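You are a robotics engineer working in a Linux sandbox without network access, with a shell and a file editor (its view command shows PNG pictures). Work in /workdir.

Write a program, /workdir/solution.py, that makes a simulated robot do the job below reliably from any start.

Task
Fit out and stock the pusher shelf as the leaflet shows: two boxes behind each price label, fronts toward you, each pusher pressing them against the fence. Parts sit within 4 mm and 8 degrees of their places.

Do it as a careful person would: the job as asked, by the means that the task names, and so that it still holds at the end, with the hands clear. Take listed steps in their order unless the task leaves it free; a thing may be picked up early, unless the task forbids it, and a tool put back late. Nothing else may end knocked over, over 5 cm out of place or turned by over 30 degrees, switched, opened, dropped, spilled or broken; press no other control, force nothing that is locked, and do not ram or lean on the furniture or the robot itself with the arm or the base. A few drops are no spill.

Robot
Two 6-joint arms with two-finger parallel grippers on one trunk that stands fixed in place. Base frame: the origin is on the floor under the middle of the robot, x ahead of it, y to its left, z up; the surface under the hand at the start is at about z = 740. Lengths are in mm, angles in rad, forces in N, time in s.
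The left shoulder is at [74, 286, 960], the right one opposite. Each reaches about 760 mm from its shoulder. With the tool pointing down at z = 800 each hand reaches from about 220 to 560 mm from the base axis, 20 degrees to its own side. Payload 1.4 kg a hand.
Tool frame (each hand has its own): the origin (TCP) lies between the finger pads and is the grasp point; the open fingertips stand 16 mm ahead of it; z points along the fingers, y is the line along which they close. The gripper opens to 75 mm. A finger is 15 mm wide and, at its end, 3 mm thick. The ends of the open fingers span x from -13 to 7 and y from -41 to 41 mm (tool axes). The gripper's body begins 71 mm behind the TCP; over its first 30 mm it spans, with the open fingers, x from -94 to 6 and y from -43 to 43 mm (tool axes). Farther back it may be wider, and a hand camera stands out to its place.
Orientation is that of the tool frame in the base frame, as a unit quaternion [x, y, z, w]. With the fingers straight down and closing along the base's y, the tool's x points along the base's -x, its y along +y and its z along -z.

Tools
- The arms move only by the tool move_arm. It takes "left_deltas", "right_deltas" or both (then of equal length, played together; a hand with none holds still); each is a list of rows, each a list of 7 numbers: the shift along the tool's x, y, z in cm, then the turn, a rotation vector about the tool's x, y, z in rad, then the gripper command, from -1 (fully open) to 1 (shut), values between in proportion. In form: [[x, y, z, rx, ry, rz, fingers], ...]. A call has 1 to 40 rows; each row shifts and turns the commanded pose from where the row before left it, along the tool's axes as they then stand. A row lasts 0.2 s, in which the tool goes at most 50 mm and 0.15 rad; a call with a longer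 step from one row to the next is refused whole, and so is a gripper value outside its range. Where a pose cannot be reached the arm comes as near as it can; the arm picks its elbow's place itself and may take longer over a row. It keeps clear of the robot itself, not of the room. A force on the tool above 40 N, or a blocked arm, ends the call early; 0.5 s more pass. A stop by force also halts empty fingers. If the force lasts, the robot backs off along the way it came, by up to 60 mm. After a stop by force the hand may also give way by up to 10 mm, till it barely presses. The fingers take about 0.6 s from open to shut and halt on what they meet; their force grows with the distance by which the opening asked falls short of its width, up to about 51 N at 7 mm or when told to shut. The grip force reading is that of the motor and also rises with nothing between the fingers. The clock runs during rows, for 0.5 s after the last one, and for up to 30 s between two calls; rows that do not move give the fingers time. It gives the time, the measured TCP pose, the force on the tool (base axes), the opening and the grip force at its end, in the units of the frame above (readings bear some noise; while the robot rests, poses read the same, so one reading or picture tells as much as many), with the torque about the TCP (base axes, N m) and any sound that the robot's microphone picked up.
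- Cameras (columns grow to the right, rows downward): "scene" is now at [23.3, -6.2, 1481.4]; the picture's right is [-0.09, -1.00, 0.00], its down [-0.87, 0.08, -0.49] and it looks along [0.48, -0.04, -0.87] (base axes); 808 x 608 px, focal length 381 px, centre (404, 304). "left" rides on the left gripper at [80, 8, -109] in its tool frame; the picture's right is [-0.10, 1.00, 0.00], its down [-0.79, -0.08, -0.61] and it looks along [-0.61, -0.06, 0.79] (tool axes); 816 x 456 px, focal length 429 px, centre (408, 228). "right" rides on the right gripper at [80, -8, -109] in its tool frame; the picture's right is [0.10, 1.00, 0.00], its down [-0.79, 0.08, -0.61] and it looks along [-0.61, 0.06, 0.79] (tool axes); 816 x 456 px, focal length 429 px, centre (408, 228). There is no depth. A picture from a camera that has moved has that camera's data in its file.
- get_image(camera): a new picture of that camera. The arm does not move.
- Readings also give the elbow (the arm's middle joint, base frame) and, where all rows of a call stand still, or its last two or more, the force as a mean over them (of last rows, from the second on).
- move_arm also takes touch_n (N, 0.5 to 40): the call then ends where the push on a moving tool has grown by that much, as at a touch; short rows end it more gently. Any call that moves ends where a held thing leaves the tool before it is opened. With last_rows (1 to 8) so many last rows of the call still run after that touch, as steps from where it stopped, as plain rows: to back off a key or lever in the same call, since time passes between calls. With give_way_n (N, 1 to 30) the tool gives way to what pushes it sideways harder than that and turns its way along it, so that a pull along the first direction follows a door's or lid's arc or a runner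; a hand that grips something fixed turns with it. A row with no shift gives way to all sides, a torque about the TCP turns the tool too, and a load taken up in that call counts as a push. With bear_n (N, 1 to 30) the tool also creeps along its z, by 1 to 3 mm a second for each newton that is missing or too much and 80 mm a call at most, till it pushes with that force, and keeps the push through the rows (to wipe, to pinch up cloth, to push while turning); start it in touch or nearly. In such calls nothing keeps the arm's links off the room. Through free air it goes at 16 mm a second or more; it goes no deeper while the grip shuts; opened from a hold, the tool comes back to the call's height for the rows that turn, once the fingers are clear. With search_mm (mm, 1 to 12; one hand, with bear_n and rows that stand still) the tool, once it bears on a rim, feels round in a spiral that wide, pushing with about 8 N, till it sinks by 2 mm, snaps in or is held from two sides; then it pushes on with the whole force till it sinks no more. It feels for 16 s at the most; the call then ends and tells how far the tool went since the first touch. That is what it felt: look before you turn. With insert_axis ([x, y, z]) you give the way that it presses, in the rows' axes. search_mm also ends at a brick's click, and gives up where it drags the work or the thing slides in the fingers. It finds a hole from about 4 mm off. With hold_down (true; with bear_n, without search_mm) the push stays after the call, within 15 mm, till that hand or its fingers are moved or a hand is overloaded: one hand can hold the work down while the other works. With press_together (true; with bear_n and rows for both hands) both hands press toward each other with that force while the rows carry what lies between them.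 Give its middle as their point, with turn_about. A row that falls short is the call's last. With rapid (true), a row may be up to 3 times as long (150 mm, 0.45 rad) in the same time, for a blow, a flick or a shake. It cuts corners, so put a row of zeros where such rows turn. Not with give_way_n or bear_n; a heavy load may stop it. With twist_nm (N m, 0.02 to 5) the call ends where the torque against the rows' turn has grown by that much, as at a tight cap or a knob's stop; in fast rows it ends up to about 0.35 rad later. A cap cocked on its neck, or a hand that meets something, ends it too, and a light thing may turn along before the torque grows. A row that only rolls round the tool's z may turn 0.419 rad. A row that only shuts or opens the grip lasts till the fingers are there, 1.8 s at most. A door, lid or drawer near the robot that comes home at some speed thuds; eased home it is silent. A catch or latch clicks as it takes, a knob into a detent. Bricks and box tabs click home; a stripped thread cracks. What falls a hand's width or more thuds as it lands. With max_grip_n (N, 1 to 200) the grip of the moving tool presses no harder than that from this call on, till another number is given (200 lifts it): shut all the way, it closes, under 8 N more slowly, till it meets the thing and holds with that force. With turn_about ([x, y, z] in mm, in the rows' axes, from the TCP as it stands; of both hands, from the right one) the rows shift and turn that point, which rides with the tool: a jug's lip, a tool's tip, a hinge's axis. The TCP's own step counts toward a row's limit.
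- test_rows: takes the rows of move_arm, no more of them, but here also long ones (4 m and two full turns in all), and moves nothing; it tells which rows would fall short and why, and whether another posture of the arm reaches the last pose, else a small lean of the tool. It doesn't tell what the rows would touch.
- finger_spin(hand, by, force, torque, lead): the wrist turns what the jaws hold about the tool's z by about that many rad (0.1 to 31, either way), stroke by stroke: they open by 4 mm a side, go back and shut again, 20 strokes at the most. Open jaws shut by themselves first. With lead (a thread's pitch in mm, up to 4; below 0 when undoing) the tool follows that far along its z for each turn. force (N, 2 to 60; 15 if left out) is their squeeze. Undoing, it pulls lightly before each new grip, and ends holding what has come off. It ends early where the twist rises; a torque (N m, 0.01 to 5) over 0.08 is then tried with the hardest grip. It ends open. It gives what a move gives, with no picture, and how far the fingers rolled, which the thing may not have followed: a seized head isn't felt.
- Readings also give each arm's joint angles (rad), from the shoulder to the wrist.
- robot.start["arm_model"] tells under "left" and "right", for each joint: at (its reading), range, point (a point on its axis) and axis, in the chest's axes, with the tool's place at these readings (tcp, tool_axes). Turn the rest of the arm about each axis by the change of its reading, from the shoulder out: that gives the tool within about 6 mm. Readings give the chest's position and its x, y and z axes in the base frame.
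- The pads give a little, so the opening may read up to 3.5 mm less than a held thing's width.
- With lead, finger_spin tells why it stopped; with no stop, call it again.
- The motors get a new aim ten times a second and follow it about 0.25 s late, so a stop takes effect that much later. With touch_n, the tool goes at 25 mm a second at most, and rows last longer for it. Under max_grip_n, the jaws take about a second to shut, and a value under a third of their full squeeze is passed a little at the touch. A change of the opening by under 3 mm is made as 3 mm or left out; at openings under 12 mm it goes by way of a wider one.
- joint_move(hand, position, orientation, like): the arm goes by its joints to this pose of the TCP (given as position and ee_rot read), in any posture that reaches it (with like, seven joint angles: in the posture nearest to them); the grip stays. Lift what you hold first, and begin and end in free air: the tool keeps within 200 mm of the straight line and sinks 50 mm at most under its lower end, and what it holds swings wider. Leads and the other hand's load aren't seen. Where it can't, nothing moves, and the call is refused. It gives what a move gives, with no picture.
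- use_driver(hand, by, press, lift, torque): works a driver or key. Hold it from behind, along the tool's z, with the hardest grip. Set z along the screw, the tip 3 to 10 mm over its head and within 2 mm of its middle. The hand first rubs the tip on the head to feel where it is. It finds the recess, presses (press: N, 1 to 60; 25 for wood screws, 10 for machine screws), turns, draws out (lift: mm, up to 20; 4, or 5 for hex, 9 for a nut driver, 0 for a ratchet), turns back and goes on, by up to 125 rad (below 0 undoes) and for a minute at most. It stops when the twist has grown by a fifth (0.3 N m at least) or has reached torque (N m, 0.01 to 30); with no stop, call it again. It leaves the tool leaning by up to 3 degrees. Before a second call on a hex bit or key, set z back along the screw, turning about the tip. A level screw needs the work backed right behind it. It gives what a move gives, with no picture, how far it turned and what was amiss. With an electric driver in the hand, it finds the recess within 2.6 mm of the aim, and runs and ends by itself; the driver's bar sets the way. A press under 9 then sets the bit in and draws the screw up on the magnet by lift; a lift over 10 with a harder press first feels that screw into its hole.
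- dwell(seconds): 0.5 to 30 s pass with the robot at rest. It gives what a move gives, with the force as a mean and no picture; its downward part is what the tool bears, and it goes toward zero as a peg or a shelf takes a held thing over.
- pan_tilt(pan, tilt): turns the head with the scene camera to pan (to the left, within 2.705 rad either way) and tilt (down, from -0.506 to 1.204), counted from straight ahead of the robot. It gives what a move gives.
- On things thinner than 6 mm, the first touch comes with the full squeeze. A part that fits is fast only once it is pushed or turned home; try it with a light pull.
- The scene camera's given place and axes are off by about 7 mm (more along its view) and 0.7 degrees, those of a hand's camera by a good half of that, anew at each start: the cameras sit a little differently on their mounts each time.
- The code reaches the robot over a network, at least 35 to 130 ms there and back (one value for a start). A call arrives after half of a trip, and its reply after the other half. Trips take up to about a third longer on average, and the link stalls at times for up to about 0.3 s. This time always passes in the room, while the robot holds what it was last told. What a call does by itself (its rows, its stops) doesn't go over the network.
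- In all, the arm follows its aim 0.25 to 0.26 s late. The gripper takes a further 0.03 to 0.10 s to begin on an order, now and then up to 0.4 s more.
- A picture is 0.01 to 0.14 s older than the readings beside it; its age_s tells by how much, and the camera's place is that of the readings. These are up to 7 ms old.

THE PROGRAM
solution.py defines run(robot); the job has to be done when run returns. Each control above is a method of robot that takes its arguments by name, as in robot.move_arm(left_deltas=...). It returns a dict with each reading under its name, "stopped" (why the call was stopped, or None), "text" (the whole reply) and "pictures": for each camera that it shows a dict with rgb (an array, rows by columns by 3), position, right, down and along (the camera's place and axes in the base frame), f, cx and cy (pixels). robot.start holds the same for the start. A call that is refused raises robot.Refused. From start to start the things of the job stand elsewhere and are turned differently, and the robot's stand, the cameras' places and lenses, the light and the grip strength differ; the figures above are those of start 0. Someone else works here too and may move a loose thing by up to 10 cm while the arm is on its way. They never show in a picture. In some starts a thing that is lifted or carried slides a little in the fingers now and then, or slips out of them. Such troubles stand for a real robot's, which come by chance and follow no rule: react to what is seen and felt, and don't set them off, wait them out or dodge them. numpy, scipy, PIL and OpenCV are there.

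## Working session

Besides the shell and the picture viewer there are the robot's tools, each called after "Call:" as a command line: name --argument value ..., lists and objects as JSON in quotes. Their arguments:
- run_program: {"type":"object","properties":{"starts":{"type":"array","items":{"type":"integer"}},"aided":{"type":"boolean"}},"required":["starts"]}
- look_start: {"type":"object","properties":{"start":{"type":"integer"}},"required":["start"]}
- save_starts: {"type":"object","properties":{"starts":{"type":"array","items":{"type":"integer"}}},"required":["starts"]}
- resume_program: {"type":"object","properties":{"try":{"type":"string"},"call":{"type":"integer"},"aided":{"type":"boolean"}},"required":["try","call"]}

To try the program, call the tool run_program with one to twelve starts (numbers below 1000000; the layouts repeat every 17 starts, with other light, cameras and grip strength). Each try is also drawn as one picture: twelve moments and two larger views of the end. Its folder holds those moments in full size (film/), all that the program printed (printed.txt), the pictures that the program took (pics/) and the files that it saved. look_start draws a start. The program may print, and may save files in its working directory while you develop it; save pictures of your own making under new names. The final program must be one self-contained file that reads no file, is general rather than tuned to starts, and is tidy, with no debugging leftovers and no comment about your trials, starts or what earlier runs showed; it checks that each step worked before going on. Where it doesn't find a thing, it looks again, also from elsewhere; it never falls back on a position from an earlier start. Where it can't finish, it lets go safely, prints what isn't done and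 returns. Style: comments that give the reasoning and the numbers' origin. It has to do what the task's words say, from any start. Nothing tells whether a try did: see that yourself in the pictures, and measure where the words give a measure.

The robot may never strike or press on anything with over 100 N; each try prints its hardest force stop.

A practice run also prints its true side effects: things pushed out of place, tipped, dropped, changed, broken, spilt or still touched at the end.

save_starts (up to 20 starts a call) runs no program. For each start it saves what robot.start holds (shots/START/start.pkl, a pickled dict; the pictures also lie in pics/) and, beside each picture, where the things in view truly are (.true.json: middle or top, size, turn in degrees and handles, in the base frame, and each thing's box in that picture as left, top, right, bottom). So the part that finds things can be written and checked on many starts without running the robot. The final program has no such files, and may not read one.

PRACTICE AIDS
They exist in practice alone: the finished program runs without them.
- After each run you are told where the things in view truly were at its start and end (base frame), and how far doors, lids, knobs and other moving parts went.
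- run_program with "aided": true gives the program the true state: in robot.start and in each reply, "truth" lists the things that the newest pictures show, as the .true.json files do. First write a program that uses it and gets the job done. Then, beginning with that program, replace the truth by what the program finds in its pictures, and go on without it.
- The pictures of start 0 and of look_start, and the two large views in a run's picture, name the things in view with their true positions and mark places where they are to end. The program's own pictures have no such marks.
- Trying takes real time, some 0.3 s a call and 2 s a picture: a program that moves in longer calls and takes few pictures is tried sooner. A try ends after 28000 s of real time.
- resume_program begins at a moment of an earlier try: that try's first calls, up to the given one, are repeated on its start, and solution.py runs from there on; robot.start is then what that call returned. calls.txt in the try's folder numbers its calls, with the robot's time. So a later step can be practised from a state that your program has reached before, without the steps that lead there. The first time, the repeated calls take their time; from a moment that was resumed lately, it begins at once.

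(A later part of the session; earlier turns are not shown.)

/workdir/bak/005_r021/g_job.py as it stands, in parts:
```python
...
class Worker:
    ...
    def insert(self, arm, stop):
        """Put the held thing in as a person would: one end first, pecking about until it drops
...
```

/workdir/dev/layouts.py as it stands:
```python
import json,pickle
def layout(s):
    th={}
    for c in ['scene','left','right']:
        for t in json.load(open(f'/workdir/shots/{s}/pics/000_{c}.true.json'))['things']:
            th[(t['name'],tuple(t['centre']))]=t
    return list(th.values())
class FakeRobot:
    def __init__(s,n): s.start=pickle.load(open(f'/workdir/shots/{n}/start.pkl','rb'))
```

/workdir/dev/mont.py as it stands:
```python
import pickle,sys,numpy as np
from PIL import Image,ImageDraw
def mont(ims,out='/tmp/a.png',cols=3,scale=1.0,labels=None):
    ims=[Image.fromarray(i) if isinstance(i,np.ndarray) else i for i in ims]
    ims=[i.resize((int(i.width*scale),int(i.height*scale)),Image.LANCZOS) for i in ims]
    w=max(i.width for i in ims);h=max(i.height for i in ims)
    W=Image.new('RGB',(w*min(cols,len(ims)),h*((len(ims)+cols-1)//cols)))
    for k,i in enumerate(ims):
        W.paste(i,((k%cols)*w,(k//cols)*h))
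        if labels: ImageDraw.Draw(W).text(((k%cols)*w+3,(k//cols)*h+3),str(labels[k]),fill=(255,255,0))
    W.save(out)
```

```bash
cd /workdir; cmp solution.py bak/solution_r081.py && echo same; ls runs/081_start261/pics | grep png | sort -n | head -60 | tr '\n' ' '; python3 -c "
import sys,glob; sys.path.insert(0,'dev')
from mont import *
f=sorted(glob.glob('runs/081_start261/pics/*.png'),key=lambda p:int(p.split('/')[-1].split('_')[0]))
s=[x for x in f if 'scene' in x]
h=[x for x in f if 'scene' not in x and 85<=int(x.split('/')[-1].split('_')[0])<=135][:5]
mont([Image.open(s[2])]+[Image.open(x).rotate(180) for x in h],cols=2,labels=[x[-22:] for x in [s[2]]+h])
"
```

```text
same
000_left.png 000_right.png 000_scene.png 008_scene.png 015_left.png 016_left.png 020_left.png 024_left.png 029_left.png 033_left.png 039_right.png 040_right.png 044_right.png 048_right.png 052_right.png 056_right.png 061_scene.png 066_left.png 070_left.png 074_left.png 077_left.png 081_left.png 084_left.png 088_left.png 091_left.png 095_left.png 101_right.png 104_right.png 108_right.png 111_right.png 114_right.png 122_left.png 125_left.png 133_scene.png 137_left.png 140_left.png 144_left.png 148_left.png 152_left.png 159_scene.png 164_left.png 167_left.png 170_left.png 175_left.png 180_left.png 196_scene.png 200_left.png 205_left.png 209_left.png 225_scene.png 228_left.png 234_left.png 237_left.png 251_scene.png 255_left.png 263_right.png 267_right.png 274_scene.png 277_left.png 281_left.png 
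```

View /tmp/a.png

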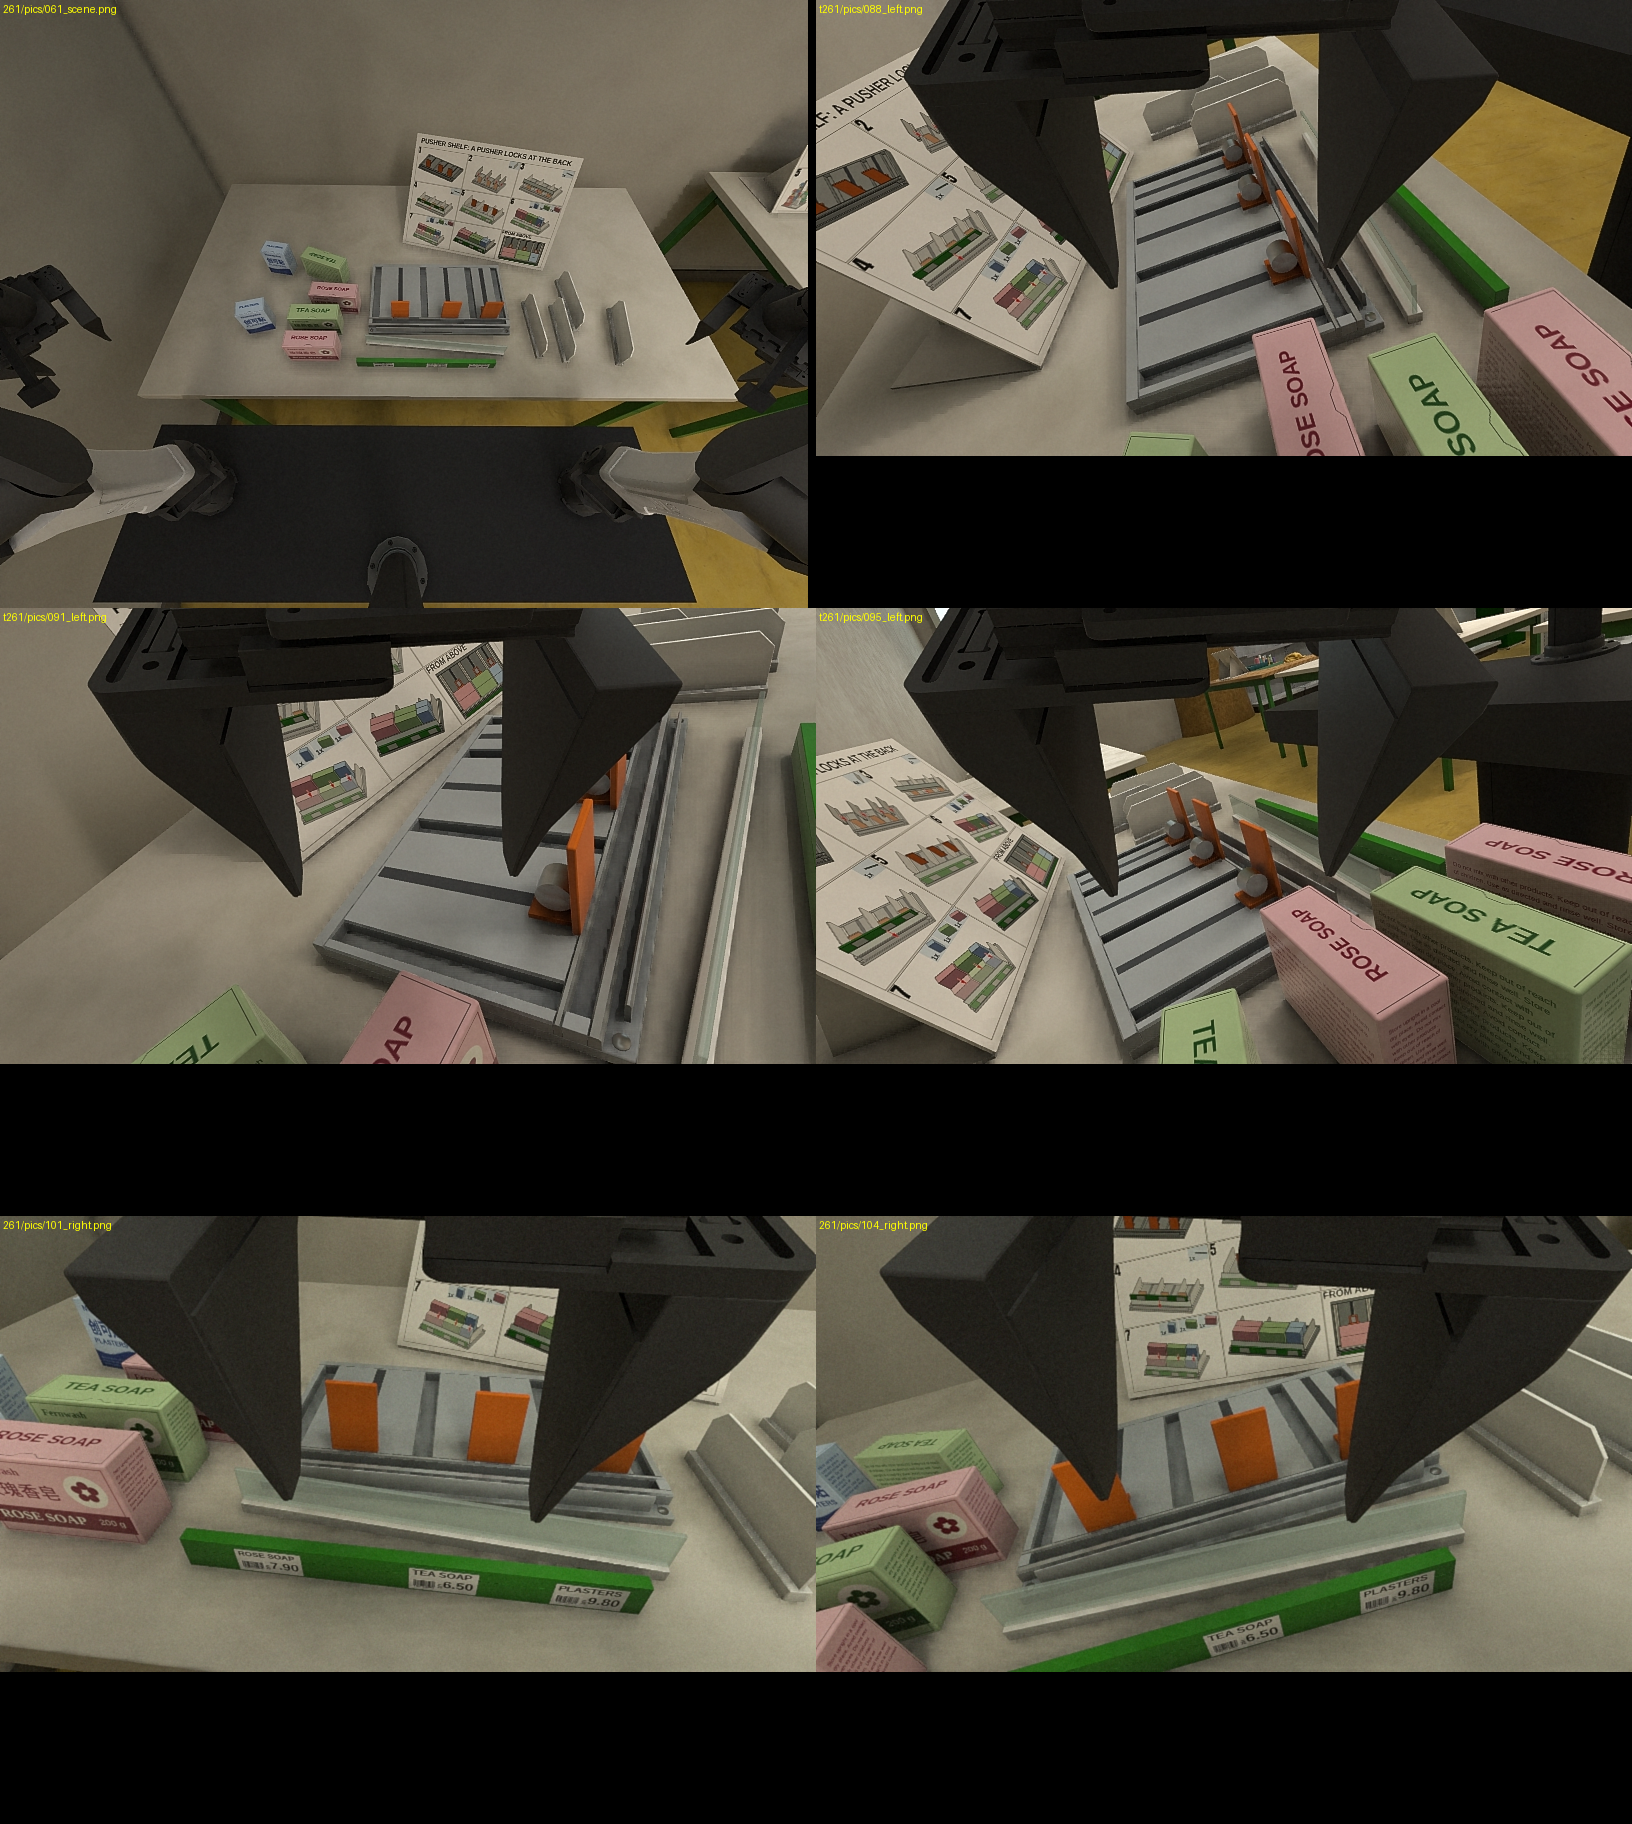

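```bash
cd /workdir; ls; ls runs | tail -15; cat src/f_finding.py
```

```text
bak
dev
pics
runs
shots
solution.py
src
start0
080_start14
080_start2
080_start4
081_start250
081_start251
081_start252
081_start253
081_start254
081_start255
081_start256
081_start257
081_start258
081_start259
081_start260
081_start261


# ------------------------------------------------------------------ finding things

KIT = {"strip": 1, "rose": 2, "tea": 2, "plaster": 2, "fence": 1, "divider": 4}    # plainest first
FOUND = 0.38                                    # real things rate 0.42 to 0.8, clutter up to 0.36
MATCHED = 0.36                                  # edges that lie at random match up to about 0.3
UNMOVED = 0.1                                   # bonus of the place at which a thing was before

# Logarithms of red and of blue over green, measured against the table's colour.
TINTS = {"grey": (0, 0), "shelf": (-0.055, 0.08), "fence": (-0.07, 0.02), "pusher": (0.66, -0.9),
         "rose": (0.19, 0.1), "tea": (-0.155, -0.21), "plaster": (-0.13, 0.17), "strip": (-0.7, -0.88)}


def tint(rgb):
    log = np.log(np.maximum(rgb, 3))
    return log[..., [0, 2]] - log[..., 1:2]


@functools.cache
def edge_samples(kind):
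    """Points on a shape's edges, with the edge's direction and the normals of the two faces that
    meet there. Short edges get more than their share, since they tell where a long thing ends."""
    rows = []
    for solid in SHAPES[kind].solids:
        part = Shape([solid])
        for a, b in part.corners[part.edges]:
            faces = part.planes[np.abs(part.planes @ np.c_[np.r_[a, 1], np.r_[b, 1]]).max(1) < 1e-3, :3]
            count = int(np.sqrt(np.linalg.norm(b - a)) / 1.6)
            rows += [(a + (b - a) * (k + 0.5) / count, b - a, *faces[:2]) for k in range(count)]
    return tuple(np.array(column, np.float32) for column in zip(*rows))


class Finder:
    """Searches a picture, of about 2 mm a pixel, for things that stand on the table."""

    def __init__(self, view):
        self.view, self.field = view, view.edge_field(0.8)
        view.hidden[[0, -1]] = view.hidden[:, [0, -1]] = True   # stands for all outside the picture
        self.grid = np.indices(view.size).T.reshape(-1, 2)
        x, y, _ = view.on_level(self.grid, TABLE).T
        ahead = (np.abs(x - 480) < 220) & (np.abs(y) < 500) & ~view.hidden.ravel()     # mostly table
        tints = tint(cv2.GaussianBlur(view.image, (0, 0), 0.8))
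        tints -= np.median(tints.reshape(-1, 2)[ahead], 0)
        nearest = np.argmin([((tints - np.float32(t)) ** 2).sum(-1) for t in TINTS.values()], 0)
        self.tinted = {kind: (nearest == k) & ~view.hidden for k, kind in enumerate(TINTS)}
        self.tinted["divider"] = self.tinted["leaflet"] = nearest <= 2
        self.tinted |= {"fallen " + item: self.tinted[item] for item in KIT}

    def lookup(self, image, uv):
        u, v = np.moveaxis((uv + 0.5).astype(int).clip(0, self.view.size - 1), -1, 0)
        return image[v, u]

    def colour_share(self, kind, poses, taken):
        """How much of a thing has its colour at each pose. Dividers are as grey as the table; for
        them the table beside the foot is looked at too, which rules out the table's edge and legs."""
        across, up = {"fence": ([0], [0.6]), "fallen fence": ([0.35, 0.8], [0.4]),
                      "divider": ([-2.5, 0, 2.5], [0, 1])}.get(kind, ([-0.6, 0.6], [1]))
        points = block(np.linspace(-0.9, 0.9, 7), across, up) * SHAPES[kind].high
        uv = self.view.pixels(put_all(poses, points))
        shown = ~self.lookup(self.view.hidden, uv)
        right = self.lookup(self.tinted[kind] | (taken & (kind == "divider")), uv)
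        return (right & shown).sum(1) / np.maximum(shown.sum(1), 0.7 * len(points))

    def edge_share(self, kind, poses, taken):
        """How well a thing's edges show at each pose, leaving out the pixels already taken."""
        X, along, *faces = edge_samples(kind)
        M = (inv(self.view.T) @ poses).astype(np.float32)
        P, along = put_all(M, X), along @ np.swapaxes(M[:, :3, :3], 1, 2)
        eye = inv(M)[:, :3, 3]
        facing = np.maximum(*(eye @ n.T - (n * X).sum(1) for n in faces)) > 0
        flat = P[..., :2] / np.maximum(P[..., 2:], 1)
        uv, tangent = self.view.centre + self.view.f * flat, along[..., :2] - flat * along[..., 2:]
        strength = -(self.lookup(self.field, uv) * doubled(tangent)).sum(-1) / ((tangent ** 2).sum(-1) + 1)
        counted = facing & ~self.lookup(taken, uv)
        return (strength * counted).sum(1) / np.maximum(counted.sum(1), 0.7 * facing.sum(1))

    def proposals(self, kind, taken, inside):
        """Poses at which an edge in the picture is the middle of one of the thing's top edges."""
        shape = SHAPES[kind]
        near = cv2.dilate(self.tinted[kind].astype(np.uint8), np.ones((5, 5))) > 0
        at = self.grid[((np.linalg.norm(self.field, axis=2) > 0.3) & near & ~taken).ravel()]
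        angle = np.arctan2(*self.lookup(self.field, at).T[::-1]) / 2
        a, b = (self.view.on_level(at + k * np.c_[-np.sin(angle), np.cos(angle)], TABLE + shape.high[2])
                for k in (0, 1))
        lines = standing(a[:, 0], a[:, 1], np.arctan2(*(b - a).T[1::-1]) % np.pi - np.pi)[inside(a)]
        if kind == "fallen fence":                              # its foot may lie on either side
            lines = np.vstack([lines, lines @ turn(2, np.pi)])
        sides = shape.corners[shape.corners[:, 2] > shape.high[2] - 2, 1]
        offsets = (sides.min(), sides.max()) if np.ptp(sides) > 5 else [sides.mean()]
        return np.vstack([lines @ turn(2, k * 3.5 / shape.high[0]) @ shift(y=-offset)
                          for k in range(-3, 4) for offset in offsets])

    def rate(self, thing, known, taken):
        """Fit a thing to the picture, and rate it by its edges and its colour."""
        view, camera = self.view, (self.view.T, self.view.C)
        thing.C, view.C = spread((6, 3, 0), (0, 0, 3)), spread(0.3, 0.05)
        match = fit(view, [thing], known + [thing], (2, 1.2, 0.7))[0][0]
        view.T, view.C = camera
        edges, colour = (share(thing.kind, thing.T[None], taken)[0] for share in (self.edge_share, self.colour_share))
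        return np.sqrt(max(match * edges * colour, 0))

    def search(self, kind, known, inside, earlier=()):
        """The rating of the best place for one more thing of this kind, and the thing there.
        `inside` tells at which points it may stand. One of the `earlier` things may come back,
        with a bonus for being where it was."""
        view, tips = self.view, np.outer([-1, 1], [SHAPES[kind].high[0], 0, 0])
        taken = view.hidden | view.cover(solids_of(known), 1)
        poses = self.proposals(kind, taken, inside)
        colours = in_parts(lambda part: self.colour_share(kind, part, taken), poses)
        poses, colours = poses[colours > 0.4], colours[colours > 0.4]
        scores = colours ** 2 * in_parts(lambda part: self.edge_share(kind, part, taken), poses)
        found = [(self.rate(Thing(kind, old.T), known, taken) + UNMOVED, old) for old in earlier]
        for _ in range(min(len(poses), 6)):
            thing = Thing(kind, poses[scores.argmax()])
            scores[np.abs(put_all(poses, tips) - put(thing.T, tips)).max((1, 2)) < 9] = -1
            found.append((self.rate(thing, known, taken), thing))
        return max(found, key=lambda rated: rated[0], default=(0.0, None))

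    def shelf(self):
        """The shelf, from its three orange pushers, or None. A wooden floor has their colour too."""
        _, _, stats, centres = cv2.connectedComponentsWithStats(
            cv2.morphologyEx(self.tinted["pusher"].astype(np.uint8), cv2.MORPH_OPEN, np.ones((5, 5))))
        points = self.view.on_level(centres[1:][np.argsort(-stats[1:, cv2.CC_STAT_AREA])], TABLE + 58)
        points = points[(np.abs(points[:, :2] - [480, 0]) < [230, 450]).all(1)][:12]
        ys = np.array(list(LANES.values()))
        for left, middle, right in itertools.permutations(points, 3):
            T = standing(*middle[:2], np.arctan2(*(left - right)[1::-1]) - np.pi / 2) @ shift(-PUSHER_X, -ys[1])
            if np.abs(put(T, block([PUSHER_X], ys, [58])) - [left, middle, right]).max() < 12:
                shelf = Thing("shelf", T)
                if locate(self.view, shelf, [shelf], 12, 3)[0] > 0.45:
                    return Thing("shelf", shelf.T)
        return None

    def pusher_travel(self, lane, rest):
        """How far back a pusher stands from its pose at rest, or None if that doesn't show. Seen from
        the front, the top of its plate is the last orange along its track. A box may hide it; if that
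        box stands well behind where two boxes reach, the pusher can only be on its lock."""
        def shows(tinted, travels, height):
            points = put_all(rest @ shift(travels), block([0], (-10, 0, 10), [height]))
            return self.lookup(self.tinted[tinted], self.view.pixels(points)).mean(1) > 0.5

        travels = np.arange(-10, PUSHER_LOCK + 20)
        orange = shows("pusher", travels, SHAPES["pusher"].high[2])
        if orange.sum() > 1:
            return float(np.clip(travels[orange].max() - 3, 0, PUSHER_LOCK))
        lid = shows(lane, stocked_travel(lane) + np.arange(16, 28), DECK + SHAPES[lane].high[2])
        return PUSHER_LOCK if lid.mean() > 0.6 else None


def facing(view, thing, things):
    """1 if the thing's front is where its pose has it, -1 if opposite, 0 if this picture can't tell."""
    def shown(x, y, z):
        points = put(thing.T, block(x, y, z))
        uv = view.pixels(points)
        seen = view.shows(uv) & (view.cast(uv, things)[0] > put(inv(view.T), points)[:, 2] - 2)
        return sample(view.image, uv), seen

    (long, half, top), eye = thing.shape.high, put(inv(thing.T), view.T[:3, 3])
    side = np.sign(eye[1])
    if thing.item in ("divider", "fence"):                      # they bear no print
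        return 1
    if thing.kind == "plaster":
        # Both faces bear the same print, but the name on the lid stands 3.5 mm behind the middle.
        x = np.linspace(-0.65, 0.65, 40) * long
        (back, a), (front, b) = (shown(x, s * np.arange(2.5, 8), [top]) for s in (1, -1))
        if (a & b).sum() < 60:
            return 0
        darker = np.log(front[a & b].mean() / back[a & b].mean())
        return np.sign(darker) if abs(darker) > 0.06 else 0
    if abs(eye[1]) - half < 0.23 * np.linalg.norm(eye):         # print fades at a glancing angle
        return 0
    if thing.kind == "fallen strip":
        # The groove in its foot is a deeper green than its upper face, and its top edge a paler one.
        x = np.linspace(-0.9, 0.9, 60) * long
        (edge, a), (face, b) = shown(x, [side * half], np.arange(3, 8)), shown(x, (-5, 0, 5), [top])
        if min(a.mean(), b.mean()) < 0.3:
            return 0
        edge, face = (np.percentile(tint(colours).mean(1), 25) for colours in (edge[a], face[b]))
        note("   groove", side, edge / face)
        return -side if edge / face > 1 else side
    if thing.kind != thing.item:
        # The bar code on a box's foot is 16 mm high, the name on its lid 10 mm at the most.
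        z = np.arange(4, top - 3)
        colours, seen = shown(np.arange(-24, 25), [side * half], z)
        if seen.mean() < 0.9:
            return 0
        stripes = np.linalg.norm(np.diff(np.log(colours + 3).reshape(-1, len(z), 3), axis=0), axis=2).mean(0)
        note("   foot", thing.kind, side, (stripes > stripes.max() / 2).sum())
        return -side if (stripes > stripes.max() / 2).sum() > 13 else side
    if thing.kind == "strip":
        # Three white labels lie on its green front, one before each lane.
        x = side * (np.array(list(LANES.values()))[:, None] + np.linspace(-16, 16, 9)).ravel()
        (label, a), (green, b) = (shown(x + d, [side * half], (10, 14, 18)) for d in (0, side * 50))
        if (a & b).sum() < 20:
            return 0
        whiter = (tint(label) - tint(green))[a & b, 1].mean()
        return -side if whiter > 0.3 else side if whiter < 0.1 else 0
    # A soap box has bold print in front and small print behind. In blots of 2.5 to 7 mm the
    # brightness varies by 7 to 18 % on the one and by up to 3 % on the other.
    x = np.arange(7 - long, long - 7)
    colours, seen = shown(x, [side * half], np.arange(7, top - 7))
    seen = binary_erosion(seen.reshape(len(x), -1), iterations=7, border_value=1)
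    if seen.sum() < 1200:
        return 0
    light = np.log(colours.mean(1) + 3).reshape(seen.shape) * seen
    fine, coarse = (gaussian_filter(light, mm)[seen] / gaussian_filter(1.0 * seen, mm)[seen] for mm in (2.5, 7))
    bold = np.std(fine - coarse)
    return -side if bold > 0.055 else side if bold < 0.04 else 0


def perches(kind, seat):
    """The poses of a part in its seat, and with one end or both up on the rim."""
    return [seat @ shift(z=(a + b) / 2) @ turn(1, (a - b) / (2 * SHAPES[kind].high[0]))
            for a, b in itertools.product((0, SEATS[kind][0]), repeat=2)]


def seating(view, thing, things):
    """1 if a part sits in the seat that its pose gives, -1 if an end is still up on the rim (the
    pose then follows it), 0 if this picture can't tell."""
    seat, camera, results = thing.T, (view.T, view.C), []
    for thing.T in perches(thing.kind, seat):
        view.T, view.C = camera
        thing.C = spread((2, 0.7, 0.7), (1, 0.2, 0.3))
        match, count = fit(view, [thing], things, (2, 1.2, 0.7))
        results.append((match[0] * (count[0] > 60), thing.T))
    view.T, view.C = camera
    seated, raised = results[0], max(results[1:], key=lambda r: r[0])
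    note("   seating", np.array([r[0] for r in results]))
    sure = abs(seated[0] - raised[0]) > 0.08 and max(seated[0], raised[0]) > 0.45
    thing.T = raised[1] if sure and raised[0] > seated[0] else seat
    return np.sign(seated[0] - raised[0]) * sure


class World:
    """What is known of the things on the table."""

    def __init__(self, finder):
        self.shelf = finder.shelf()
        check(self.shelf, "the shelf is not in sight")
        self.pushers = {lane: Thing("pusher", self.pusher_at(lane, 0)) for lane in LANES}
        self.parts, self.unseen = [], []
        rating, self.leaflet = finder.search("leaflet", [self.shelf], lambda p: self.within(p, 250, 550, 300))
        check(rating > FOUND, "the leaflet is not in sight")
        self.ground = put(self.shelf.T, self.shelf.shape.corners)[:, :2]    # points known to lie on the table

    @property
    def things(self):
        return [self.shelf, self.leaflet, *self.pushers.values(), *self.parts]

    def solids(self, without=None):
        return STAND + solids_of(t for t in self.things if t is not without)

    def within(self, points, near, far, aside):
        x, y, _ = put(inv(self.shelf.T), points).T
        return (near < x) & (x < far) & (np.abs(y) < aside)

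    def travel(self, lane):
        """How far a lane's pusher stands back from its rest."""
        return (inv(self.shelf.T) @ self.pushers[lane].T)[0, 3] - PUSHER_X

    def pusher_at(self, lane, travel):
        return self.shelf.T @ shift(PUSHER_X + travel, LANES[lane])

    def boxes_in(self, lane):
        """The boxes that stand in a lane, from the back to the front."""
        return sorted((t for t in self.parts if t.home and t.kind == lane), key=lambda t: -t.T[0, 3])

    def close_up(self, lane):
        """Move a lane's boxes as far forward as its pusher must have pushed them."""
        limit = PUSHER_X + self.travel(lane) + SHAPES["pusher"].low[0]
        for box in self.boxes_in(lane):
            x, y = (inv(self.shelf.T) @ box.T)[:2, 3]
            if x > limit - box.shape.high[1]:
                x = limit - box.shape.high[1]
                box.T = self.shelf.T @ standing(x, y, -np.pi / 2, DECK)
            limit = x - box.shape.high[1]

    def missing(self):
        return list((collections.Counter(KIT) - collections.Counter(t.item for t in self.parts)).elements())

    def refine(self, view, used, wanted=None, reach=9):
        """Fit the camera and these things together, the wanted one after a search within `reach`.
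        Returns each thing's match and number of points."""
        before = {t: t.T for t in used}
        if wanted:
            locate(view, wanted, self.things, reach, reach / 2.5)
            before[wanted] = wanted.T if reach > 9 else before[wanted]
        for t in used:
            t.C = (None if t is self.shelf else spread((1.5, 0.3, 0), 0) if t.kind == "pusher" else
                   spread(1, (1.5, 0.3, 0.5)) if t.home else
                   spread((4, 4, 0), (0, 0, 2)) / (9 if t.inspected and t is not wanted else 1))
        found = dict(zip(used, zip(*fit(view, used, self.things, expected=before))))
        for t, (match, count) in found.items():
            # What sits in a seat or on a track is better known from that than from a picture.
            if t.kind == "pusher" or (t.home and t.kind not in LANES) or match < 0.34 or count < 30:
                t.T = before[t]
        return found

    def find_missing(self, finder, earlier=()):
        """Search a picture for the parts that are not accounted for."""
        def search(kind):
            return finder.search(kind, self.things, lambda p: self.within(p, -260, 320, 640),
                                 [t for t in earlier if t.kind == kind and t not in self.parts])

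        for item in self.missing():
            rating, thing = search(item)
            note("   found", item, rating, thing in earlier)
            if "fallen " + item in SHAPES and (rating < FOUND + UNMOVED or thing not in earlier):
                rating, thing = max((rating, thing), search("fallen " + item), key=lambda rated: rated[0])
                note("   or", thing and thing.kind, rating)
            if rating > FOUND:
                self.parts.append(thing)

    def possible(self, view, part, others):
        """Whether a dropped part can be at its pose: on the table beside the shelf, or on the shelf and
        hiding just as much of the pushers as the picture shows, which is plainer than a clear plate's edges."""
        if not part.on_shelf:
            return not self.within(part.T[:3, 3], -50, 167, 179)
        front = block([SHAPES["pusher"].low[0]], (-14, 0, 14), np.arange(26, 92, 2))
        uv = view.pixels(np.vstack([put(pusher.T, front) for pusher in self.pushers.values()]))
        bare = np.isin(view.cast(uv, [*others, part])[2], [2 * others.index(t) for t in self.pushers.values()])
        orange = tint(sample(view.image, uv)) @ [1, -1] > 0.8   # half way from grey to a pusher's tint
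        note("      wrong", ((bare != orange) & view.shows(uv)).mean())
        return ((bare != orange) & view.shows(uv)).mean() < 0.06     # the true pose leaves up to 0.03

    def check_stance(self, view, part):
        """A dropped strip or fence may lie flat, which looks much the same from above, or have caught
        on the shelf. Keep the possible stance that explains the most edge points in a hand's picture."""
        item, others = part.item, [t for t in self.things if t is not part]
        seat, level = seat_goals(self.shelf, item)[0].T, standing(*part.T[:2, 3], yaw_of(part.T))
        rivals = [Thing(item, level), Thing("fallen " + item, level)]
        if item == "fence":
            rivals += [Thing("fallen fence", level @ turn(2, np.pi))]
        if np.linalg.norm((part.T - seat)[:2, 3]) < 80:
            rivals += [Thing(item, T) for T in perches(item, seat)]
            if item == "fence":
                rivals += [Thing("fence", self.shelf.T @ T) for T in LEANING]
                rivals += [Thing("fallen fence", self.shelf.T @ T) for T in (LEVEL, HOOKED)]
        most = np.prod(view.found[part]) * self.possible(view, part, others)
        for rival in rivals:
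            match, count = locate(view, rival, others + [rival], *((12, 2.5) if rival.on_shelf else (25, 5)))
            note("      rival", rival.kind, show(inv(self.shelf.T) @ rival.T), match, count)
            least = MATCHED if rival.kind == "fence" else 0.48  # against the shelf an upright fence shows faintly
            if match > least and match * count > 1.1 * most and self.possible(view, rival, others):
                note("   stance", part.kind, *view.found[part], rival.kind, show(rival.T), match, count)
                part.become(rival.kind, rival.T)
                view.found[part], most = (match, count), match * count

    def check_lone(self, finder, box):
        """A box that is alone in its lane has room to be pushed back or knocked on its back.
        Its true pose rates about 0.65, a wrong one mostly under 0.5."""
        others = [t for t in self.things if t is not box]
        taken = finder.view.hidden | finder.view.cover(solids_of(t for t in others if t.item in LANES), 1)
        least = max(finder.rate(Thing(box.kind, box.T), others, taken) + UNMOVED, 0.5)
        length = PUSHER_X + PUSHER_LOCK - FENCE_FACE
        for kind in (box.item, "fallen " + box.item):
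            poses = self.shelf.T @ against_fence(kind) @ shift(y=np.arange(length - 2 * SHAPES[kind].high[1]))
            rival = Thing(kind, poses[finder.edge_share(kind, poses, taken).argmax()])
            rating = finder.rate(rival, others, taken)
            note("   lone", kind, least, rating, (inv(self.shelf.T) @ rival.T)[0, 3])
            if rating > least:
                least, box.home, box.inspected = rating, None, True
                box.become(kind, rival.T)

    def check_front(self, view, thing):
        """Turn a thing's pose round if its print shows it to be wrong. Returns what `facing` does."""
        sign = facing(view, thing, self.things)
        if sign < 0:
            thing.T = thing.T @ turn(2, np.pi)
        return sign

    def survey(self, finder):
        """Bring everything up to date from a picture of the head camera."""
        earlier, self.parts = [t for t in self.parts if not t.on_shelf], [t for t in self.parts if t.on_shelf]
        for lane, pusher in self.pushers.items():
            travel = finder.pusher_travel(lane, self.pusher_at(lane, 0))
            if travel is not None:
                pusher.T = self.pusher_at(lane, PUSHER_LOCK if travel > PUSHER_LOCK - 8 else travel * (travel > 8))
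            self.close_up(lane)
        self.find_missing(finder, earlier)
        self.refine(finder.view, self.things)
        for lane in LANES:
            boxes = [t for t in self.parts if t.on_shelf and t.item == lane]
            if len(boxes) == 1:
                self.check_lone(finder, *boxes)
        self.unseen = [t for t in earlier if t not in self.parts]
        self.recall()

    def recall(self):
        """What the head camera didn't show is still there until a closer look says otherwise."""
        for thing in self.unseen[:]:
            if thing.item in self.missing():
                thing.inspected = False
                self.parts.append(thing)
                self.unseen.remove(thing)

    def note_ground(self, thing):
        ground = np.vstack([self.ground, put(thing.T, thing.shape.corners)[:, :2]])
        self.ground = ground[ConvexHull(ground).vertices]
```

```bash
cd /workdir; cat dev/data.py; cat dev/findtest.py; cat dev/untilfence.py; cat dev/log.py; ls runs/081_start261 runs/081_start261/pics | head -60; head -20 runs/081_start261/printed.txt
```

```text
import sys,pickle,glob,json,re
sys.path.insert(0,'/workdir/dev')
exec(open('/workdir/dev/lib.py').read()+open('/workdir/dev/dbg.py').read())
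from layouts import *
from mont import mont
SH={0:(456,-50),1:(506,100),2:(406,50),3:(456,-50),4:(456,0),5:(506,50),6:(456,-100),7:(506,0),8:(406,-50),9:(406,0),10:(506,-100),11:(506,50),12:(406,0),13:(356,-50),14:(456,100),15:(406,50),16:(506,0)}
def note(*a): pass
def picture(path):
    d=json.load(open(path[:-4]+'.json')); d['rgb']=np.array(Image.open(path).convert('RGB')); return d
def sets():
    for d in sorted(glob.glob('/workdir/runs/*')):
        if int(d.split('/')[-1][:3])<12: continue
        f=sorted(glob.glob(d+'/pics/*_scene.png'),key=lambda p:int(p.split('/')[-1].split('_')[0]))
        if len(f)>1:
            s=int(d.split('start')[1]); yield s,d,picture(f[1])
def truth_world(s):
    tr=layout(s%17); shelf=Thing('shelf',standing(*SH[s%17],0))
    return shelf,[Thing('pusher',shelf.T@shift(PUSHER_X,y)) for y in LANES.values()],true_things(tr)
def load_world(path):
    d=pickle.load(open(path,'rb')); w=World.__new__(World)
    w.shelf,w.leaflet,w.ground=Thing('shelf',d['shelf']),Thing('leaflet',d['leaflet']),d['ground']
    w.pushers={k:Thing('pusher',T) for k,T in d['pushers'].items()}; w.parts=[]
    for kind,T,home,fk in d['parts']:
        t=Thing(kind,T); t.home,t.inspected=home,fk; w.parts.append(t)
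    return w,d
def surveys(run):
    """(call, state file, picture file) of each survey of a run"""
    return [(int(s[-8:-4]),s,p) for s,p in zip(sorted(glob.glob(run+'/s[0-9]*.pkl')),sorted(glob.glob(run+'/pics/*_scene.png'),key=lambda p:int(p.split('/')[-1].split('_')[0]))[1:])]

class Replay:
    def __init__(s,n): s.start=FakeRobot(n).start; s.pic=None
    def get_image(s,camera): return {'pictures':{camera:s.pic}}
def load_arms(d,n):
    r=Replay(n%17); arms=[Arm(r,k) for k in SIDE]
    for a,st in zip(arms,d['arms']): a.__dict__.update({k:v for k,v in st.items() if k!='mishaps'})
    return r,arms
exec(open('/workdir/dev/data.py').read())
R=[]
def note(*a): R.append(a[2])
sel=list(sets())[-30:]
if len(sys.argv)>1: sel=sel[int(sys.argv[1])::2]
for s,d,pic in sel:
    t0=time.time(); R.clear()
    r=FakeRobot(s%17); arms=[Arm(r,n) for n in SIDE]
    for a in arms: a.q=PARK
    v=View(pic); v.hidden=v.cover(STAND[:1]+[s for a in arms for s in a.solids()],3); f=Finder(v)
    shelf,ps,parts=truth_world(s)
    try: w=World(f); w.survey(f)
    except Trouble as e: print(s,e); continue
    F=shelf.T@inv(w.shelf.T); out=[]; worst=0
    for t in w.parts:
        u=min([u for u in parts if u.kind==t.kind],key=lambda u:np.linalg.norm(u.T[:3,3]-t.T[:3,3])); e=show(inv(u.T)@F@t.T)
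        worst=max(worst,abs(e[:2]).max())
        if abs(e[:2]).max()>8 or abs((e[5]+90)%180-90)>2.5: out.append(f'{t.kind[:2]} {e[[0,1,5]]}')
    extra=[round(f.search(k,w.things,lambda p:w.within(p,-260,320,640))[0],2) for k in ('divider','tea','fence')]
    print(s,round(time.time()-t0,1),'shelf',show(inv(shelf.T)@w.shelf.T)[[0,1,5]],'min',round(min(R),2),'extra',np.array(extra),'worst',worst,w.missing(),out,flush=True)

class Done(Exception): pass
_stages = Job.stages_left
def stages_left(self):
    if self.filled("fence") or SPY.calls > 450: raise Done
    return _stages(self)
Job.stages_left = stages_left
_run2 = run
def run(robot):
    with contextlib.suppress(Done): _run2(robot)

# ---- logging for practice runs
LOG = open("log.txt", "w", buffering=1)
LOOKS = open("looks.pkl", "wb")
def note(*a):
    if a[0] == "   bias": SPY.bias_pic = SPY.pics
    if a[0] == "   found" and a[2] > 0.5: return
    print(f"[{SPY.calls} {SPY.clock:.0f}]", *[np.round(x, 2) if isinstance(x, (float, np.ndarray)) else x for x in a], file=LOG)

class Spy:
    """Counts calls and keeps the last truth."""
    def __init__(s, robot):
        s.robot, s.start, s.Refused = robot, robot.start, robot.Refused
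        s.pics = s.bias_pic = 0
        s.calls, s.clock, s.truth, s.frame = 0, 0, robot.start.get("truth"), None
    def __getattr__(s, name):
        def call(**k):
            r = getattr(s.robot, name)(**k)
            s.calls += 1; s.clock = r.get("clock", s.clock)
            if name == "get_image": s.truth = r.get("truth"); s.pics += 1
            said = [l for l in r["text"].split("\n") if l and not l.startswith(("left_", "right_", "chest", "head", "clock", "left joints", "right joints", "stops so far"))]
            if name != "get_image" and (said or r["stopped"]): note("   SAID", r["stopped"], said)
            return r
        return call

def true_of(thing, beyond=0):
    c = [t for t in SPY.truth or [] if KINDS.get(t["name"]) == thing.item]
    if not c: return None
    T = SPY.frame @ thing.T
    mid = put(T, (thing.shape.low + thing.shape.high) / 2)
    t = min(c, key=lambda t: np.linalg.norm(np.array(t["centre"]) - mid))
    yaw = t["yaw"] + (90 if thing.kind == "divider" else 0) - yaw_of(T) / DEG
    yaw = (yaw + 180) % 360 - 180 if thing.kind not in ("divider", "fence") and thing.inspected else (yaw + 90) % 180 - 90
    tilt = np.degrees(np.arccos(min(1, T[2, 2]))); d = (np.array(t['centre']) - mid) @ T[:3, :3]
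    if max(np.abs(d).max(), abs(yaw)) < beyond: return None
    return f"true-est {d.round(1)} dyaw {yaw:.1f} tilt {t['tilt']} (est {tilt:.0f})"

def keep(view, world, flip):
    Image.fromarray(overlay(view, world.things, k=1, flip=flip)).save(f"o{SPY.calls:04d}.jpg", quality=88)

_sight = Worker.sight
def sight(self, arm, wanted=None, reach=9):
    x0 = arm.T
    w = self.world; before = [(t.kind, t.T, t.home, t.inspected) for t in w.things]; state = {k: v for k, v in arm.__dict__.items() if k not in ("robot", "held", "mishaps", "likeness")}
    view = _sight(self, arm, wanted, reach)
    pickle.dump(dict(call=SPY.calls, pic=SPY.pics, before=before, after=[t.T for t in w.things], arm=state, T=view.T, C=view.C, truth=SPY.truth, frame=SPY.frame, reach=reach, bias_pic=SPY.bias_pic,
                     wanted=w.things.index(wanted) if wanted else None, held=w.things.index(arm.held) if arm.held else None), LOOKS); LOOKS.flush()
    t = wanted or arm.held
    note("  look", arm.name[0], " ".join(f"{k.kind[:2]}{m:.2f}/{c}" for k, (m, c) in view.found.items() if c > 15), "corr", tw(inv(x0) @ arm.T), true_of(t) if t else "", f"w={arm.opening}")
    keep(view, self.world, True)
    return view
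Worker.sight = sight

_survey = Job.survey
def survey(self):
    view = _survey(self)
    w = self.world
    if SPY.truth:
        if SPY.frame is None:
            # rigid map from my world frame to the true one, from the parts
            up = [t for t in w.parts if t.kind == t.item and t.kind != 'fence']; A = np.array([t.T[:2, 3] for t in up]); tr = true_things(SPY.truth)
            B = np.array([min((u for u in tr if u.kind == t.kind), key=lambda u: np.linalg.norm(u.T[:2, 3] - t.T[:2, 3])).T[:2, 3] for t in up])
            a, b = A - A.mean(0), B - B.mean(0); yaw = np.arctan2((a[:, 0] * b[:, 1] - a[:, 1] * b[:, 0]).sum(), (a * b).sum())
            S = shift(*B.mean(0)) @ turn(2, yaw) @ shift(*-A.mean(0)) @ w.shelf.T
            S = standing(round((S[0, 3] - 6) / 50) * 50 + 6, round(S[1, 3] / 50) * 50, 0)
            SPY.frame = S @ inv(w.shelf.T); note("shelf", show(w.shelf.T), show(S))
        for t in SPY.truth:
            if t.get("tilt", 0) > 3 and t["name"] != "leaflet": note("TILTED", t)
        for t in w.parts:
            s = true_of(t, 4)
            if s: note("  OFF", t.kind, t.home, s)
    note("survey: pushers", [round(w.travel(k), 1) for k in LANES], "missing", w.missing())
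    keep(view, w, False)
    return view
Job.survey = survey

_run = run
def run(robot):
    global SPY
    SPY = Spy(robot); t0 = time.time()
    try:
        _run(SPY)
    finally:
        print("real", round(time.time() - t0), "cpu", round(time.process_time()), "calls", SPY.calls)

_work_note = note
def dump(job, name):
    w = job.world
    d = dict(arms=[{k: v for k, v in a.__dict__.items() if k not in ("robot", "held", "mishaps", "likeness")} for a in job.arms],
             shelf=w.shelf.T, leaflet=w.leaflet.T, pushers={k: p.T for k, p in w.pushers.items()}, ground=w.ground,
             parts=[(t.kind, t.T, t.home, t.inspected) for t in w.parts], frame=SPY.frame)
    pickle.dump(d, open(name, "wb"))
_survey2 = Job.survey
def survey2(self):
    view = _survey2(self)
    dump(self, f"s{SPY.calls:04d}.pkl")
    return view
Job.survey = survey2

import faulthandler, resource
FAULT = open("fault.txt", "w"); faulthandler.enable(FAULT)
_survey3 = Job.survey
def survey3(self):
    note("   rss", resource.getrusage(resource.RUSAGE_SELF).ru_maxrss // 1024)
    return _survey3(self)
Job.survey = survey3
runs/081_start261:
calls.txt
film
film.png
pics
printed.txt
solution.py

runs/081_start261/pics:
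000_left.json
000_left.png
000_right.json
000_right.png
000_scene.json
000_scene.png
008_scene.json
008_scene.png
015_left.json
015_left.png
016_left.json
016_left.png
020_left.json
020_left.png
024_left.json
024_left.png
029_left.json
029_left.png
033_left.json
033_left.png
039_right.json
039_right.png
040_right.json
040_right.png
044_right.json
044_right.png
048_right.json
048_right.png
052_right.json
052_right.png
056_right.json
056_right.png
061_scene.json
061_scene.png
066_left.json
066_left.png
070_left.json
070_left.png
074_left.json
074_left.png
077_left.json
077_left.png
081_left.json
081_left.png
084_left.json
084_left.png
088_left.json
088_left.png
091_left.json
091_left.png
095_left.json
divider 1: the divider is not where it was
divider 1: the divider is not where it was
divider 1: the fingers missed
divider 1: the fingers missed
divider 1: the fingers missed
divider 2: the divider is not where it was
divider 2: the fingers missed
divider 2: the divider is not where it was
divider 2: the divider is not where it was
divider 2: the divider is not where it was
divider 3: the divider is not where it was
divider 3: the divider is not where it was
divider 3: the divider is not where it was
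divider 3: the divider is not where it was
divider 3: the divider is not where it was
divider 4: the divider is not where it was
divider 4: the divider is not where it was
divider 4: the divider is not where it was
divider 4: the divider is not where it was
divider 4: the divider is not where it was
```

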